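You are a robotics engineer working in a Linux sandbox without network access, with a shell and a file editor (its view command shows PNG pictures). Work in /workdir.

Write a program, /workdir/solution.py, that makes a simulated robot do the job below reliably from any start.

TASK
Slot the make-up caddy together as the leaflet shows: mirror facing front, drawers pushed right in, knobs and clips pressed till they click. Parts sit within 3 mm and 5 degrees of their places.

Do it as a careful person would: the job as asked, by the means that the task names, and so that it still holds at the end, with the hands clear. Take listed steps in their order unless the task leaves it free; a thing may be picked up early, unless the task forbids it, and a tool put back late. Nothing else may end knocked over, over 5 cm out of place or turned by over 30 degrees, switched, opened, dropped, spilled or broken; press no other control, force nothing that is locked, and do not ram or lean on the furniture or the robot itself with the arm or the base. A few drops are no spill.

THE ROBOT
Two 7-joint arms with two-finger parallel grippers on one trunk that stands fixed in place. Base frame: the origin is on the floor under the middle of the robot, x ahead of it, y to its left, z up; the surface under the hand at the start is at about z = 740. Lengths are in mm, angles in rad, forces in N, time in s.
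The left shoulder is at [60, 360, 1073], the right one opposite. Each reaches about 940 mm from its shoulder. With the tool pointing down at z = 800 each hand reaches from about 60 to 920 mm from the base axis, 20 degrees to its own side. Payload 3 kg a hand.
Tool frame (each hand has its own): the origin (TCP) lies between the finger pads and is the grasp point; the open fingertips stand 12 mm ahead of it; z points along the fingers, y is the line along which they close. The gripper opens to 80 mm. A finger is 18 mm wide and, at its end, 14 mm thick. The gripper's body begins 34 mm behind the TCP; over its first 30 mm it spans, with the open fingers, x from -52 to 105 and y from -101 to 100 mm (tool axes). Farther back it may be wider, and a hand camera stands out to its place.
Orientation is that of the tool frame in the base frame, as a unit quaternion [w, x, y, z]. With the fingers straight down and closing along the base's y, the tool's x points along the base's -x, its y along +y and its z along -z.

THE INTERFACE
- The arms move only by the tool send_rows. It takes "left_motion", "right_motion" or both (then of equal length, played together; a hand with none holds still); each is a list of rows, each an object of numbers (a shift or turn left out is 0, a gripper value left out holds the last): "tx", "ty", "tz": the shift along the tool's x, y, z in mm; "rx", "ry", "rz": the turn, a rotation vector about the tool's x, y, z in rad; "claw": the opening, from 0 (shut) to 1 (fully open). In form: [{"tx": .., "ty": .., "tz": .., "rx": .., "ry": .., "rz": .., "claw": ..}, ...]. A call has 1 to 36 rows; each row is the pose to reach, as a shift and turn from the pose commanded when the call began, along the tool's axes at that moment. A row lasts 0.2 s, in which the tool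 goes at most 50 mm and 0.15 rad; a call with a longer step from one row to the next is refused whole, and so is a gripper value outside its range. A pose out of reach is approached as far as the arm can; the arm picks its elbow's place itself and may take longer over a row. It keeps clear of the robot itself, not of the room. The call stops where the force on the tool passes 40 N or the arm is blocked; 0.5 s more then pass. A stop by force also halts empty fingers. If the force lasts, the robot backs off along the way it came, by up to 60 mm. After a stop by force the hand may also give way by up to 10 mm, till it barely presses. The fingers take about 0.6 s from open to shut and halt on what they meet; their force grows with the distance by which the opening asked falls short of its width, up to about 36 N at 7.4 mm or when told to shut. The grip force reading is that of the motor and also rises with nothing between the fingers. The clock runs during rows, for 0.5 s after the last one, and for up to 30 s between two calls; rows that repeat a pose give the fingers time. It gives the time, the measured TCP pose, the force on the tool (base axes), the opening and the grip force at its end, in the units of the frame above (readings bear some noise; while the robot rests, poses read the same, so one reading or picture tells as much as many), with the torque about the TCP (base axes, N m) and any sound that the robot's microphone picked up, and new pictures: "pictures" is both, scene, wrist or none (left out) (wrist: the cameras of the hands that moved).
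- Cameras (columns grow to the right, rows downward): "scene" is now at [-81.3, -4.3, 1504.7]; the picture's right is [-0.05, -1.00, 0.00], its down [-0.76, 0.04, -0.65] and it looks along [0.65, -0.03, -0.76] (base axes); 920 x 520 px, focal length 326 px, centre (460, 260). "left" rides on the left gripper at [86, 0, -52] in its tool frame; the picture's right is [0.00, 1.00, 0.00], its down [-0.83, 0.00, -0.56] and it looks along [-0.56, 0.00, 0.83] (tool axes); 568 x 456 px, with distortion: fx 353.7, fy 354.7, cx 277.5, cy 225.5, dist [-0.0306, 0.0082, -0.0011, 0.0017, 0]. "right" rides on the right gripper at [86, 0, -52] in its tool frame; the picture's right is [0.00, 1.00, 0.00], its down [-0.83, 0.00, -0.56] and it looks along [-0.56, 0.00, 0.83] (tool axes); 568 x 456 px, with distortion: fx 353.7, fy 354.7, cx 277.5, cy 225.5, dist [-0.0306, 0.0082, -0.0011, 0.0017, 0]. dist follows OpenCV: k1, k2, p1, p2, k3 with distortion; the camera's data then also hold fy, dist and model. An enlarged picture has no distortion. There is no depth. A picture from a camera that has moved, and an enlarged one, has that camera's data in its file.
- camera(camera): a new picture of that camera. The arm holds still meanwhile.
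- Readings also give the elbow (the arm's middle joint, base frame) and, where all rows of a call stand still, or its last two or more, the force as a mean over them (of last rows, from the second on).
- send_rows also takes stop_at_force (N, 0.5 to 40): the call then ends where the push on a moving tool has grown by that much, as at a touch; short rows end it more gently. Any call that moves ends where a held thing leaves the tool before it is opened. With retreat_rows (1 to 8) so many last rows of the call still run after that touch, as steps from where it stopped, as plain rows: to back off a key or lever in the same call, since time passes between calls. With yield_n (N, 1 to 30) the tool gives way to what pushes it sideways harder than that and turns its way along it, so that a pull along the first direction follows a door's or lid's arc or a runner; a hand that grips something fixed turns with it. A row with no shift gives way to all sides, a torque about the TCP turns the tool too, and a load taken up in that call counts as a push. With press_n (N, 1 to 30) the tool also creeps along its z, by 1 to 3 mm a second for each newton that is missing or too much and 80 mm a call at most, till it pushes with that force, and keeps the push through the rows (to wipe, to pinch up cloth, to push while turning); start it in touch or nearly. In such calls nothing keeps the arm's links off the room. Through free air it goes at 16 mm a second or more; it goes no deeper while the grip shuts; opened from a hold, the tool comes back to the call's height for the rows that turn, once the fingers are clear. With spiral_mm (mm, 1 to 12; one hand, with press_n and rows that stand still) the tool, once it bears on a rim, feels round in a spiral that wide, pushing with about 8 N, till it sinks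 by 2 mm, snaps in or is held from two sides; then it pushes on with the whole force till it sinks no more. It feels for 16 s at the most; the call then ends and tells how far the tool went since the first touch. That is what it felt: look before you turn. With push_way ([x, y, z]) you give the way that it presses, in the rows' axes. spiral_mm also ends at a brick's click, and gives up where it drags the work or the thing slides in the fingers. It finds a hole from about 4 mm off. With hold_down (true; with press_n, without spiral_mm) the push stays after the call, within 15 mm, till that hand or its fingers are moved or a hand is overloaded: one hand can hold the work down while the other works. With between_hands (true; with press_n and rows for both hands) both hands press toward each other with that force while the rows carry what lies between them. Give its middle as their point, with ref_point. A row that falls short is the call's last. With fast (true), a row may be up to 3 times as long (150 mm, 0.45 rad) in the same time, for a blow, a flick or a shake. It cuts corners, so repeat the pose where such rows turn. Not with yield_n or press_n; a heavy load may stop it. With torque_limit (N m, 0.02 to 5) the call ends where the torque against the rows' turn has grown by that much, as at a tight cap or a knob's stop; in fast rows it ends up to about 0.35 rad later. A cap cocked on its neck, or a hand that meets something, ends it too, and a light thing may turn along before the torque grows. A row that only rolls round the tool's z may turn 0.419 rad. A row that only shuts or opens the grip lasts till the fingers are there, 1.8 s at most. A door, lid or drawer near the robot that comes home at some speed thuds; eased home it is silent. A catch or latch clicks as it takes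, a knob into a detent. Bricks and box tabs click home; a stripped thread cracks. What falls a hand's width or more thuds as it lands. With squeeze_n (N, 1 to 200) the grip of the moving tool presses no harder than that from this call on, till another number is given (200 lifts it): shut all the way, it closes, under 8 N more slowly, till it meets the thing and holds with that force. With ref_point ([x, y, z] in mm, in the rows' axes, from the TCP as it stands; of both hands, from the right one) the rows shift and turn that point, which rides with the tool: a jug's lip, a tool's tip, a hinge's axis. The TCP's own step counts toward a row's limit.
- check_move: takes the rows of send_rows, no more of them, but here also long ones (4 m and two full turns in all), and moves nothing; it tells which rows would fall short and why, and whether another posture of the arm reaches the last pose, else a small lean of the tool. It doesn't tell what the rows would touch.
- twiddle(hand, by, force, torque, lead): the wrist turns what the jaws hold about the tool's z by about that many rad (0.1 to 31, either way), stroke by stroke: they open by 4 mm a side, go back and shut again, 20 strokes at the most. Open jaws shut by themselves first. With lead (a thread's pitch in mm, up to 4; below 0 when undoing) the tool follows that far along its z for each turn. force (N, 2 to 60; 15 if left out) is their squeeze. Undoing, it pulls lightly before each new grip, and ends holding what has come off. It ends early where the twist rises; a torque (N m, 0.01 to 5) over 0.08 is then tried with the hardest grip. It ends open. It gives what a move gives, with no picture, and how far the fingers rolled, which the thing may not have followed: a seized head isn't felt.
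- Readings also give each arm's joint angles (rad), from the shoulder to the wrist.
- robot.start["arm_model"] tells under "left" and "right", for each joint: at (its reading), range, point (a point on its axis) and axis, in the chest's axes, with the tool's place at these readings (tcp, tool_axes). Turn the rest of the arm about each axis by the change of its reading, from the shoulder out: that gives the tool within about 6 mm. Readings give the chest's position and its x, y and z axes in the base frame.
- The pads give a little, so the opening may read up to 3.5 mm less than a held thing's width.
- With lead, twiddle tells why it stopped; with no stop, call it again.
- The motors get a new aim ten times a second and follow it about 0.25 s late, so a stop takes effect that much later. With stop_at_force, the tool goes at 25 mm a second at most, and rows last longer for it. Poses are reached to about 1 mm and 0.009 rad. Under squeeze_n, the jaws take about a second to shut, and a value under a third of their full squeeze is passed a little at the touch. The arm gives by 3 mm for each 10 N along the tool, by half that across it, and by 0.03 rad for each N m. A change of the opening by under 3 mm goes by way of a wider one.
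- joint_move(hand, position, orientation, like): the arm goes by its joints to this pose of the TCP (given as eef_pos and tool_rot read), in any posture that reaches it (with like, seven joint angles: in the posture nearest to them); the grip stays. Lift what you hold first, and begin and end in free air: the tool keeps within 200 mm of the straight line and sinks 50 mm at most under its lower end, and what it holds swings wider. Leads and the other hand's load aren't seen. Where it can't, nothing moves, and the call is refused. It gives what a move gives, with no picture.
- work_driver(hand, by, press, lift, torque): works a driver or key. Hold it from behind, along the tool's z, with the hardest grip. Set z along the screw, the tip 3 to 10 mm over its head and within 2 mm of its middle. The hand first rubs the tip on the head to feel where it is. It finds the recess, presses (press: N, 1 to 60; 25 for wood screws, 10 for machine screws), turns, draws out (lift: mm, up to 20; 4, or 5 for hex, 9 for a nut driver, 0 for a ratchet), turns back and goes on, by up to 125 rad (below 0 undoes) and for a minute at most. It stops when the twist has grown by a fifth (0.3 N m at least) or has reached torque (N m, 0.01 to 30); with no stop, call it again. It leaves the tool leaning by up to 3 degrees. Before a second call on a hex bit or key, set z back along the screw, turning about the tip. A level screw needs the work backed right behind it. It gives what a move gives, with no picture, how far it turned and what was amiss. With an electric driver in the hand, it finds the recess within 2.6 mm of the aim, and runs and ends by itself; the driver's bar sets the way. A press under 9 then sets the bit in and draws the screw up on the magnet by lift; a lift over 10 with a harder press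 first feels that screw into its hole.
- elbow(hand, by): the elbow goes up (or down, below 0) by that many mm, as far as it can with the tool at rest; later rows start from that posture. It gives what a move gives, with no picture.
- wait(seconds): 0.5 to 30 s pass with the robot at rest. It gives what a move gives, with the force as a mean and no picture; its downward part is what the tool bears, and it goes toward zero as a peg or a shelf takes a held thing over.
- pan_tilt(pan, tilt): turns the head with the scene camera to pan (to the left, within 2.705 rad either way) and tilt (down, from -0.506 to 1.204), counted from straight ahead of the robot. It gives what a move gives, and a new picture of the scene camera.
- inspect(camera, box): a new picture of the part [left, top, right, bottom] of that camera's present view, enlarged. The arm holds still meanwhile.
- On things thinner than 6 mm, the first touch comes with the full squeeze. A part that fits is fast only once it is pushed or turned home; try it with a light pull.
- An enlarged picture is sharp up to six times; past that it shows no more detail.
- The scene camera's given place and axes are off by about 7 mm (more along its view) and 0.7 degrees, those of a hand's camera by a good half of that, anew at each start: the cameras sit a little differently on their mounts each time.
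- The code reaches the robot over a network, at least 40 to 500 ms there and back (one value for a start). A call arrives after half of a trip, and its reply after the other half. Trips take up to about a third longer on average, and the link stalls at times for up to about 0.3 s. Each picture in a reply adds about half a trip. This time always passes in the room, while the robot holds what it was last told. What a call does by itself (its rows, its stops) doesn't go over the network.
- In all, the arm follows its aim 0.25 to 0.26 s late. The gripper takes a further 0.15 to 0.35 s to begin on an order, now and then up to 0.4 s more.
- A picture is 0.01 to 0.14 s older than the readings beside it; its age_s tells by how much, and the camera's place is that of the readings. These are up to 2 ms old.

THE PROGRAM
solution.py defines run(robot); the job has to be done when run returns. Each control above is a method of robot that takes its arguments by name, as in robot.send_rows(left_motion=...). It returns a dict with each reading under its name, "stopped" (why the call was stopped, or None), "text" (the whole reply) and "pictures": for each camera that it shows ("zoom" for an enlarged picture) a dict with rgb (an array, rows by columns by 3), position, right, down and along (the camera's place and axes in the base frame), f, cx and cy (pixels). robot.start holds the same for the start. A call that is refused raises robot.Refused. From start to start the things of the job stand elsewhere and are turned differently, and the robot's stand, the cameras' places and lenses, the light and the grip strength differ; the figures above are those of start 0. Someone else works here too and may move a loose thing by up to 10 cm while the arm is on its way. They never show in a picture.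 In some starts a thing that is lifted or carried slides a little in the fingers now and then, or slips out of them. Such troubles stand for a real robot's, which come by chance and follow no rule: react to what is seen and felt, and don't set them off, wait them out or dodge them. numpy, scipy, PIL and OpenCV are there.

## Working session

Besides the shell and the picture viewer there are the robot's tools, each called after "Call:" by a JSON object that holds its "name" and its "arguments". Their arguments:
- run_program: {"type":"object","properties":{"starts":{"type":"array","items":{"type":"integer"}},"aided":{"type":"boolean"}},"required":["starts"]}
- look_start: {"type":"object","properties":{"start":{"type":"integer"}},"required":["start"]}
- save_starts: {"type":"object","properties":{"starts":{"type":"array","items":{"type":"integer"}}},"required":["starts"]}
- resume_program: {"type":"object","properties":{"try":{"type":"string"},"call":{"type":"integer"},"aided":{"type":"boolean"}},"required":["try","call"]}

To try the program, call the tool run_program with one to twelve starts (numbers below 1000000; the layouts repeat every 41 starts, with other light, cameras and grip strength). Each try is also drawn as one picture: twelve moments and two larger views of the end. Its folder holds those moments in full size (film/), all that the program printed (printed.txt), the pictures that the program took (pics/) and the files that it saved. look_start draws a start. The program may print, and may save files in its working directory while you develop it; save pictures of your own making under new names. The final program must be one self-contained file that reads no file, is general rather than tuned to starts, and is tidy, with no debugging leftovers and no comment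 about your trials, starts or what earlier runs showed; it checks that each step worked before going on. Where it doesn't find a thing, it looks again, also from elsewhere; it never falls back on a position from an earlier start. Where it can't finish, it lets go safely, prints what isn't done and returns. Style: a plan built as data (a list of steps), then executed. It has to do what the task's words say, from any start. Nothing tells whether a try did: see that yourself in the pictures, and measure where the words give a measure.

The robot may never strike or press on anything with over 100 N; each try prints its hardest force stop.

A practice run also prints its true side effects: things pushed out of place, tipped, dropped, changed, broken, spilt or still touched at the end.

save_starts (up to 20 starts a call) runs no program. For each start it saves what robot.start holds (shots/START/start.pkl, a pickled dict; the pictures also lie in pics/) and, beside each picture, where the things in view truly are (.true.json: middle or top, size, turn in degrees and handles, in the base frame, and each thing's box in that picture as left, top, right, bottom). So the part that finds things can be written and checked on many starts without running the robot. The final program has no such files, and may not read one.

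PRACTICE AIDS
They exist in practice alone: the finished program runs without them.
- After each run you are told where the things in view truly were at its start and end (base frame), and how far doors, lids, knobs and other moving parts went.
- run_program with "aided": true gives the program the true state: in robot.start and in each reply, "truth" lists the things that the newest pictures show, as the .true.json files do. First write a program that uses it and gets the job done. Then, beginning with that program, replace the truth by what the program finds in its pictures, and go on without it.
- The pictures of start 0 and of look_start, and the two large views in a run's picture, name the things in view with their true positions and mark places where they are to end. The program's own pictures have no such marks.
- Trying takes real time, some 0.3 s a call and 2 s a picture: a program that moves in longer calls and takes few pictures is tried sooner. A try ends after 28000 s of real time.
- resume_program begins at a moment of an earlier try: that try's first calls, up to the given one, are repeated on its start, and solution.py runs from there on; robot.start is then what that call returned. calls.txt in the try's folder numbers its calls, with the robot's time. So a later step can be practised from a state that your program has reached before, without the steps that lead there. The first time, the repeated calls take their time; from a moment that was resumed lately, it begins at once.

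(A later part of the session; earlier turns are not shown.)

```bash
cd /workdir; ls; wc -l src/*.py dev/*.py; ls runs
```

```text
dev
pics
runs
shots
solution.py
src
start0
   103 src/10_frames.py
   347 src/20_shapes.py
   292 src/30_vision.py
   242 src/40_arms.py
   163 src/50_bench.py
   110 src/60_survey.py
   367 src/70_skills.py
   123 src/90_plan.py
   104 dev/base.py
    11 dev/build.py
    28 dev/cal1.py
    18 dev/cal2.py
    32 dev/col.py
   104 dev/dry.py
    13 dev/ex1.py
    22 dev/ex2.py
    27 dev/ex3.py
    11 dev/ex4.py
    17 dev/ex5.py
    25 dev/ex6.py
    22 dev/ex7.py
    23 dev/h_err.py
    28 dev/h_ik.py
    39 dev/lib.py
    62 dev/meas.py
    20 dev/mont.py
    13 dev/t1.py
    23 dev/t10.py
    11 dev/t2.py
     9 dev/t3.py
     7 dev/t4.py
    22 dev/t5.py
     9 dev/t6.py
    10 dev/t7.py
    21 dev/t8.py
    11 dev/t9.py
   114 dev/wrap.py
  2603 total
002_start1
004_start0
005_start0
006_start0
007_start1
007_start10
007_start2
007_start23
007_start27
007_start29
007_start3
007_start5
007_start7
007_start9
008_start0
009_start0
010_start0
011_start0
012_start0
013_start0
014_start0
```

```bash
cd /workdir; cat src/00*.py src/10_frames.py src/20_shapes.py 2>/dev/null
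```

```text
"""Slots the make-up caddy together with two arms.

Every part has a small solid model. The models are fitted to the edges in the
camera pictures, and the same models tell which grasps, views and paths are free.
Lengths are in mm, forces in N, and angles in degrees unless they are joint angles.
The caddy's frame has x to the right as seen from its front, y to its rear and
z = 0 on top of its base.
"""
import itertools
from contextlib import contextmanager
from dataclasses import dataclass

import cv2
import numpy as np
from scipy.optimize import least_squares
from scipy.spatial.transform import Rotation


class Trouble(Exception):
    """A step did not go as planned."""


# ---------------------------------------------------------------------- frames

def frame(x=0., y=0., z=0., rx=0., ry=0., rz=0.):
    """A 4x4 pose, turned about the fixed x, y and z axes in that order."""
    pose = np.eye(4)
    pose[:3, :3] = Rotation.from_euler('xyz', [rx, ry, rz], degrees=True).as_matrix()
    pose[:3, 3] = x, y, z
    return pose


def unit(v):
    v = np.asarray(v, float)
    return v / np.maximum(np.linalg.norm(v, axis=-1, keepdims=True), 1e-12)


def aim(origin, z_axis, y_axis):
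    """The pose at origin with the given z axis, and its y axis nearest to the given one."""
    z = unit(z_axis)
    x = unit(np.cross(y_axis, z))
    pose = np.eye(4)
    pose[:3] = np.column_stack([x, np.cross(z, x), z, origin])
    return pose


def inv(pose):
    return np.linalg.inv(pose)


def place(pose, points):
    """Points of a frame (or of each of several frames) in the frame's parent."""
    return np.asarray(points, float) @ np.swapaxes(pose[..., :3, :3], -1, -2) + (
        pose[:3, 3] if pose.ndim == 2 else pose[..., None, :3, 3])


def twist(step):
    """The pose (or poses) for a shift and a rotation vector in degrees."""
    step = np.asarray(step, float)
    pose = np.broadcast_to(np.eye(4), step.shape[:-1] + (4, 4)).copy()
    pose[..., :3, :3] = Rotation.from_rotvec(step[..., 3:], degrees=True).as_matrix()
    pose[..., :3, 3] = step[..., :3]
    return pose


def untwist(pose):
    turn = Rotation.from_matrix(pose[..., :3, :3]).as_rotvec(degrees=True)
    return np.concatenate([pose[..., :3, 3], turn], axis=-1)


def gap(a, b):
    """Distance and angle between two poses."""
    step = untwist(inv(a) @ b)
    return np.linalg.norm(step[:3]), np.linalg.norm(step[3:])


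def between(a, b, mm, degrees=10.):
    """Poses on the straight way from a (left out) to b, in steps of at most that size."""
    length, angle = gap(a, b)
    count = int(max(1, np.ceil(length / mm), np.ceil(angle / degrees)))
    return a @ twist(np.arange(1, count + 1)[:, None] / count * untwist(inv(a) @ b))


def shifted(pose, by):
    """The pose moved along its parent's axes."""
    return frame(*by) @ pose


def raised(pose, by):
    return shifted(pose, (0, 0, by))


def heading(pose):
    return np.degrees(np.arctan2(pose[1, 0], pose[0, 0]))


def backed(tool, by):
    """The tool's pose drawn back along its fingers."""
    return tool @ frame(z=-by)


def padded(points, margin):
    return np.vstack([points + margin * step for step in np.r_[np.eye(3), -np.eye(3)]])


# ---------------------------------------------------------------------- solids

def rectangle(x0, x1, y0, y1, cut=0.):
    """The corners of a rectangle, anticlockwise; cut takes that much off each corner."""
    if not cut:
        return [(x0, y0), (x1, y0), (x1, y1), (x0, y1)]
    return [(x0, y0 + cut), (x0 + cut, y0), (x1 - cut, y0), (x1, y0 + cut),
            (x1, y1 - cut), (x1 - cut, y1), (x0 + cut, y1), (x0, y1 - cut)]


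def rounded(x0, x1, y0, y1, radius):
    corners = [(x1 - radius, y1 - radius), (x0 + radius, y1 - radius),
               (x0 + radius, y0 + radius), (x1 - radius, y0 + radius)]
    return [(x + radius * np.cos(a), y + radius * np.sin(a)) for k, (x, y) in enumerate(corners)
            for a in np.radians(90 * k + np.linspace(0, 90, 5))]


def spaced(a, b, step):
    """Points spread evenly between a and b, half a step off both."""
    count = max(1, int(round(np.linalg.norm(np.subtract(b, a)) / step)))
    return np.add(a, (np.arange(count)[:, None] + .5) / count * np.subtract(b, a))


def thinned(items, most):
    return items[np.linspace(0, len(items) - 1, min(most, len(items))).astype(int)]


class Outline:
    """A polygon (anticlockwise) with holes, and a map of the distance to it."""
    CELL = .25

    def __init__(self, outer, holes=()):
        self.loops = [np.array(outer, float)] + [np.array(hole, float)[::-1] for hole in holes]
        self.low, self.high = self.loops[0].min(0), self.loops[0].max(0)
        self.map = None
        self.plain = not holes and len(outer) == 4 and all(
            (np.isin(corner, [self.low, self.high])).all() for corner in self.loops[0])
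        if not self.plain:
            columns, rows = np.ceil((self.high - self.low + 20) / self.CELL).astype(int)
            inside = np.zeros((rows, columns), np.uint8)
            cv2.fillPoly(inside, [np.int32((loop - self.low + 10) / self.CELL * 16) for loop in self.loops],
                         1, shift=4)
            within = cv2.distanceTransform(inside, cv2.DIST_L2, 5)
            without = cv2.distanceTransform(1 - inside, cv2.DIST_L2, 5)
            self.map = (without - within + inside) * self.CELL

    def distance(self, xy):
        if self.plain:
            return box_distance(np.maximum(self.low - xy, xy - self.high))
        near = np.clip(xy, self.low - 9, self.high + 9)
        cell = ((near - self.low + 10) / self.CELL + .5).astype(int)
        value, beyond = self.map[cell[..., 1], cell[..., 0]], np.linalg.norm(xy - near, axis=-1)
        return np.where(beyond > 0, np.sqrt(value ** 2 + beyond ** 2 + 18 * beyond), value)

    def sides(self):
        """Each side's two ends, its outward normal and that of the side before it."""
        for loop in self.loops:
            ends = np.roll(loop, -1, 0)
            normals = unit((ends - loop)[:, ::-1] * [1, -1])
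            yield from zip(loop, ends, normals, np.roll(normals, 1, 0))


def box_distance(excess):
    """Signed distance to a box, from how far a point lies outside it along each axis."""
    return np.linalg.norm(np.maximum(excess, 0), axis=-1) + np.minimum(excess.max(-1), 0)


def edge(a, b, one, other, hollow=False):
    """Samples of an edge: place, direction, the two faces' normals, is it sharp, is it hollow."""
    rest = np.r_[unit(np.subtract(b, a)), one, other, np.dot(one, other) < .8 or one is other, hollow]
    return [np.r_[point, rest] for point in spaced(a, b, 2.5)]


class Prism:
    """An outline drawn out along the z axis of the given pose."""

    def __init__(self, outer, z0, z1, holes=(), pose=np.eye(4)):
        self.outline, self.z0, self.z1 = Outline(outer, holes), z0, z1
        self.pose, self.back = pose, inv(pose)
        self.low, self.high = np.r_[self.outline.low, z0], np.r_[self.outline.high, z1]

    def distance(self, local):
        along = np.maximum(self.z0 - local[..., 2], local[..., 2] - self.z1)
        return box_distance(np.stack([self.outline.distance(local[..., :2]), along], -1))

    def edges(self):
        rows = []
        for a, b, normal, before in self.outline.sides():
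            for z, face in ((self.z0, (0, 0, -1)), (self.z1, (0, 0, 1))):
                rows += edge((*a, z), (*b, z), (*normal, 0), face)
            hollow = before[0] * normal[1] < before[1] * normal[0]
            rows += edge((*a, self.z0), (*a, self.z1), (*normal, 0), (*before, 0), hollow)
        return rows

    def skin(self, step):
        rim = np.vstack([np.vstack([a, spaced(a, b, step)]) for a, b, _, _ in self.outline.sides()])
        grid = np.stack(np.meshgrid(*[spaced([a], [b], step)[:, 0] for a, b in
                                      zip(self.outline.low, self.outline.high)]), -1).reshape(-1, 2)
        grid = grid[self.outline.distance(grid) < 0]
        levels = np.linspace(self.z0, self.z1, int(np.ceil((self.z1 - self.z0) / step)) + 1)
        layers = [(rim, z) for z in levels] + [(grid, self.z0), (grid, self.z1)]
        return np.vstack([np.c_[xy, np.full(len(xy), z)] for xy, z in layers])


class Turned:
    """A profile of (radius, z), from the bottom up, spun about the z axis."""
    pose = back = np.eye(4)

    def __init__(self, profile):
        self.profile = np.array(profile, float)
        self.outline = Outline(np.vstack([self.profile, self.profile[::-1] * [-1, 1]]))
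        (radius, z1), z0 = self.outline.high, self.outline.low[1]
        self.low, self.high = np.array([-radius, -radius, z0]), np.array([radius, radius, z1])

    def distance(self, local):
        return self.outline.distance(np.stack([np.hypot(local[..., 0], local[..., 1]), local[..., 2]], -1))

    def edges(self):
        def spun(rz, angle):
            return np.array([rz[0] * np.cos(angle), rz[0] * np.sin(angle), rz[1]])
        rows, half = [], np.pi / 20
        for a, b, normal, before in list(self.outline.sides())[:len(self.profile)]:
            hollow = before[0] * normal[1] < before[1] * normal[0]
            for angle in np.arange(20) * 2 * half:
                rows += edge(spun(a / [np.cos(half), 1], angle - half), spun(a / [np.cos(half), 1], angle + half),
                             spun(normal, angle), spun(before, angle), hollow)
                if b[0] > 0 and abs(normal[0]) > .3:
                    rows += edge(spun(a, angle), spun(b, angle), spun(normal, angle - half), spun(normal, angle + half))
        return rows

    def skin(self, step):
        rz = np.vstack([self.profile] + [spaced(a, b, step) for a, b in zip(self.profile, self.profile[1:])])
        return np.vstack([np.c_[rz[:, :1] * [np.cos(a), np.sin(a)], rz[:, 1]] for a in np.arange(12) * np.pi / 6])


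class Balls:
    pose = back = np.eye(4)

    def __init__(self, centres, radii):
        self.centres, self.radii = centres, radii
        self.low, self.high = (centres - radii[:, None]).min(0), (centres + radii[:, None]).max(0)

    def distance(self, local):
        return (np.linalg.norm(local[..., None, :] - self.centres, axis=-1) - self.radii).min(-1)


UPRIGHT = frame(rx=90)      # lays an outline into the x-z plane; its z is then the part's -y


def block(x0, x1, y0, y1, z0, z1):
    return Prism(rectangle(x0, x1, y0, y1), z0, z1)


def board(outline, thickness=5.):
    return Prism(outline, -thickness / 2, thickness / 2, pose=UPRIGHT)


def marking(loop, z, pose=np.eye(4)):
    """The edges of something drawn on, or cut into, a face that looks along the pose's z."""
    face = pose[:3, 2]
    corners = place(pose, [(*xy, z) for xy in loop])
    return [row for a, b in zip(corners, np.roll(corners, -1, 0)) for row in edge(a, b, face, face)]


class Shape:
    """Solids and markings that make up one rigid thing. rests are the ways in which it lies on the table,
    each a pose and the range of turns about the vertical that look different."""

    def __init__(self, colour, solids, markings=(), rests=(), step=4.):
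        self.colour, self.solids, self.rests = colour, solids, rests
        corners = np.vstack([place(s.pose, list(itertools.product(*zip(s.low, s.high)))) for s in solids])
        self.low, self.high = corners.min(0), corners.max(0)
        self.middle, self.size = (self.low + self.high) / 2, np.linalg.norm(self.high - self.low)
        self.edges, self.skin = np.zeros((0, 14)), None
        if step:
            self.skin = np.vstack([place(s.pose, s.skin(step)) for s in solids])
        if colour:
            tables = [np.array(rows) for rows in markings]
            for solid in solids:
                table = np.array(solid.edges())
                table[:, :12] = (table[:, :12].reshape(-1, 4, 3) @ solid.pose[:3, :3].T).reshape(-1, 12)
                table[:, :3] += solid.pose[:3, 3]
                tables.append(table)
            self.edges = np.vstack(tables)

    def nearness(self, points, within):
        """The distance from each point to the shape, capped at within."""
        result = np.full(len(points), float(within))
        near = np.flatnonzero(((points > self.low - within) & (points < self.high + within)).all(1))
        for solid in self.solids if len(near) else ():
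            result[near] = np.minimum(result[near], solid.distance(place(solid.back, points[near])))
        return result

    def hides(self, points, eye):
        """Which of the points the shape hides from an eye at that place."""
        hidden = np.zeros(len(points), bool)
        for solid in self.solids:
            start = place(solid.back, points)
            way = unit(place(solid.back, eye) - start) + 1e-9
            a, b = (solid.low - start) / way, (solid.high - start) / way
            enter = np.maximum(np.minimum(a, b).max(1), 0)
            leave = np.minimum(np.maximum(a, b).min(1), np.linalg.norm(place(solid.back, eye) - start, axis=1))
            cross = np.flatnonzero(leave > enter + .3)
            if len(cross):
                along = enter[cross, None] + (leave - enter)[cross, None] * np.linspace(.02, .98, 24)
                depth = solid.distance(start[cross, None] + along[..., None] * way[cross, None])
                hidden[cross[depth.min(1) < -.2]] = True
        return hidden


class Body:
    """A shape somewhere in the room, by itself or riding on a parent."""

    def __init__(self, name, shape, pose=None, parent=None):
        self.name, self.shape, self.parent, self.local = name, shape, parent, pose
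        self.home = np.eye(4)       # where it belongs in the caddy's frame

    @property
    def pose(self):
        return self.local if self.parent is None else self.parent.pose @ self.local

    @pose.setter
    def pose(self, pose):
        self.local = pose if self.parent is None else inv(self.parent.pose) @ pose

    @property
    def known(self):
        return self.local is not None and getattr(self.parent, 'known', True)

    @property
    def middle(self):
        return place(self.pose, self.shape.middle)

    @property
    def points(self):
        return place(self.pose, thinned(self.shape.skin, 400))

    def ride_on(self, parent):
        pose, self.parent = self.pose, parent
        self.pose = pose


def room_for(points, poses, obstacles, within):
    """How near the points, carried to each of the poses, come to the obstacles, up to within."""
    reach = np.linalg.norm(points, axis=1).max() + within
    result = np.full(len(poses), float(within))
    for body in obstacles:
        local = inv(body.pose) @ poses
        near = np.flatnonzero(body.shape.nearness(local[:, :3, 3], reach) < reach)
        if len(near):
            found = body.shape.nearness(place(local[near], points).reshape(-1, 3), within)
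            result[near] = np.minimum(result[near], found.reshape(len(near), -1).min(1))
    return result


# ---------------------------------------------------------------------- the kit

def tab(x0, x1):
    return [(x0, 0), (x0, -5), (x0 + 1.5, -7.5), (x1 - 1.5, -7.5), (x1, -5), (x1, 0)]


def notch(x, mouth, end, half=2.9):
    """A notch with a flared mouth, as met on the way anticlockwise round a board."""
    s = 1 if end < mouth else -1
    side = [(half + 2, mouth), (half, mouth - 4 * s), (half, end)]
    return [(x + s * dx, z) for dx, z in side] + [(x - s * dx, z) for dx, z in side[::-1]]


def post_wall(rail_side):
    outline = [(-58, 0), *tab(-36, 24), (58, 0), (58, 86.5), (56, 88.5), *notch(47, 88.5, 41.5), (33.6, 88.5),
               (29.8, 125), (29.8, 159), (28.3, 160.5), *notch(20, 160.5, 137.5), (11.3, 160.5), (9.8, 159),
               (9.8, 125), (6, 88.5), (-24, 88.5), (-24, 93), (-25.5, 95.3), (-42.5, 95.3), (-44, 93),
               (-44, 88.5), (-56, 88.5), (-58, 86.5)]
    return Shape('white', [board(outline), block(-50, 42, *sorted([2.5 * rail_side, 7.5 * rail_side]), 37.5, 42.5)])


def pocket_board(top_line, notch_top):
    return Shape('pink', [board([(-36, 0), *tab(-26, 14), *notch(26, 0, notch_top), (36, 0), *top_line])])


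def arch(half, shoulder, top):
    return [(half * np.cos(a), shoulder + (top - shoulder) * np.sin(a)) for a in np.linspace(0, np.pi, 17)]


ARROW = [(-10, -15), (10, -15), (10, -33), (25, -33), (0, -55), (-25, -33), (-10, -33)]
BASE = Shape('white', [block(-126, 126, -64, 64, -12, 0)], [marking(ARROW, 0)], [(frame(z=12), 360)])
RIGHT_POST_WALL, LEFT_POST_WALL = post_wall(1), post_wall(-1)
SIDE_WALL = Shape('white', [board([
    (-58, 0), *tab(-36, 24), (58, 0), (58, 80), (55, 84), *notch(47, 84, 41.5), (35, 84), (25, 80.5),
    (4.9, 67), *notch(0, 66, 31.5)[1:-1], (-4.9, 64), (-20, 58),
    (-41.1, 48), *notch(-46, 46, 21.5)[1:-1], (-50.9, 45), (-55, 45), (-58, 42)])])
BACK_BOARD = Shape('pink', [board([
    (-123.5, 0), *[p for x in (-113.5, -48.5, 48.5, 113.5) for p in notch(x, 0, 42.5)],
    (123.5, 0), (123.5, 81), (120.5, 84), (-120.5, 84), (-123.5, 81)])])
DIVIDER = pocket_board([(36, 61), (33, 64), (-36, 64)], 32.4)
POCKET_FRONT = pocket_board([(36, 41), (33, 44), (9.5, 44), (1, 37), (-13.5, 37), (-21.5, 44), (-36, 44)], 22.4)
SHELF = Shape('pink', [Prism(rectangle(-45.5, 45.5, -47.5, 47.5), 0, 5,
                             [rounded(8, 33, -22, 22, 3), rounded(-33, -8, -22, 22, 3)])],
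              rests=[(frame(z=16), 180)])
WINDOW_BOARD = Shape('white', [Prism(
    [(-60, -50.75), (60, -50.75), (60, 11), (45.5, 11), (45.5, 50.75), (-45.5, 50.75), (-45.5, 11), (-60, 11)], 0, 5,
    [rounded(-27, 27, -29, 31, 3), rectangle(45.7, 51.3, -37.3, -16.7), rectangle(-51.3, -45.7, -37.3, -16.7)])],
    rests=[(frame(z=16), 360)])
DRAWER = Shape('purple', [Prism(rectangle(-45, 45, -50, 50), 0, 37, [rectangle(-41.5, 41.5, -45, 46.5)]),
                          block(-41.5, 41.5, -45, 46.5, 0, 3)],
               [marking(rectangle(-3.2, 3.2, 15.3, 21.7), 50, UPRIGHT)], [(frame(), 360)])
MIRROR = Shape('purple', [board([
    (-42.3, 7), (-35.3, 0), (35.3, 0), (42.3, 7), (42.3, 26), (56, 26), (56, 38), (42.3, 38),
    *arch(42.3, 46, 74), (-42.3, 38), (-56, 38), (-56, 26), (-42.3, 26)])],
    [marking([(-36, 16.5), (36, 16.5), *arch(36, 45, 67)], 3, UPRIGHT)])
KNOB = Shape('brass', [Turned([(1.3, -6), (2, -4.5), (2, 0), (6, 0), (6, 1), (3, 1.2), (3, 6.5), (7, 9),
                               (7, 14.5), (5.5, 16)])], step=2,
             rests=[(frame(z=22), 1), (frame(z=16, rx=180), 1), (frame(z=6.5, ry=88), 360)])
CLIP = Shape('brass', [block(-12, 12, -5, 5, 0, 12.7)], rests=[(frame(), 180)], step=2)
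CUP = Shape('teal', [Prism(rounded(-24, 24, -19, 19, 6), 0, 100, [rounded(-21, 21, -16, 16, 3)])],
            rests=[(frame(), 180)])


def rack(length, width):
    return Shape('brown', [block(-length / 2, length / 2, -width / 2, width / 2, 0, 22)], step=8)


STAND = Shape('brown', [block(-54, 54, -123, 123, 0, 3)], step=8)

# The racks are screwed down together. Their frame lies on the table under the back board,
# with x away from the robot. Each rack is listed with the parts that stand in it.
RACKS = [
    ('wall rack', rack(134, 160), frame(-215, 250), [
        ('right post wall', RIGHT_POST_WALL, frame(0, -63, 13.5)), ('left post wall', LEFT_POST_WALL, frame(0, -21, 13.5)),
        ('right side wall', SIDE_WALL, frame(0, 21, 13.5)), ('left side wall', SIDE_WALL, frame(0, 63, 13.5))]),
    ('pocket rack', rack(126, 194), frame(-47, 267), [
        ('right pocket front', POCKET_FRONT, frame(-45, -48, 13.5, rz=-90)),
        ('left pocket front', POCKET_FRONT, frame(-45, 48, 13.5, rz=90)),
        ('right divider', DIVIDER, frame(0, -48, 13.5, rz=-90)), ('left divider', DIVIDER, frame(0, 48, 13.5, rz=90)),
        ('mirror', MIRROR, frame(44, 0, 6, rz=-90))]),
    ('back rack', rack(80, 270), frame(-22, 0), [('back board', BACK_BOARD, frame(22, 0, 6, rz=-90))]),
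    ('stand', STAND, frame(-67, -284), [])]

# What the hands keep away from, in the racks' frame.
SURROUNDINGS = [
    ('table', block(-580, 400, -490, 1500, -60, 0)),
    ('room wall', block(-900, 600, -700, -490, -700, 1200)),
    ('leaflet', Prism([(22, 0), (400, 0), (400, 260), (171, 260)], -1200, 260, pose=UPRIGHT)),
    ('other things', block(-330, 400, 545, 1500, 0, 90))]
WORK_AREA = (-575, 20), (-485, 520)
```

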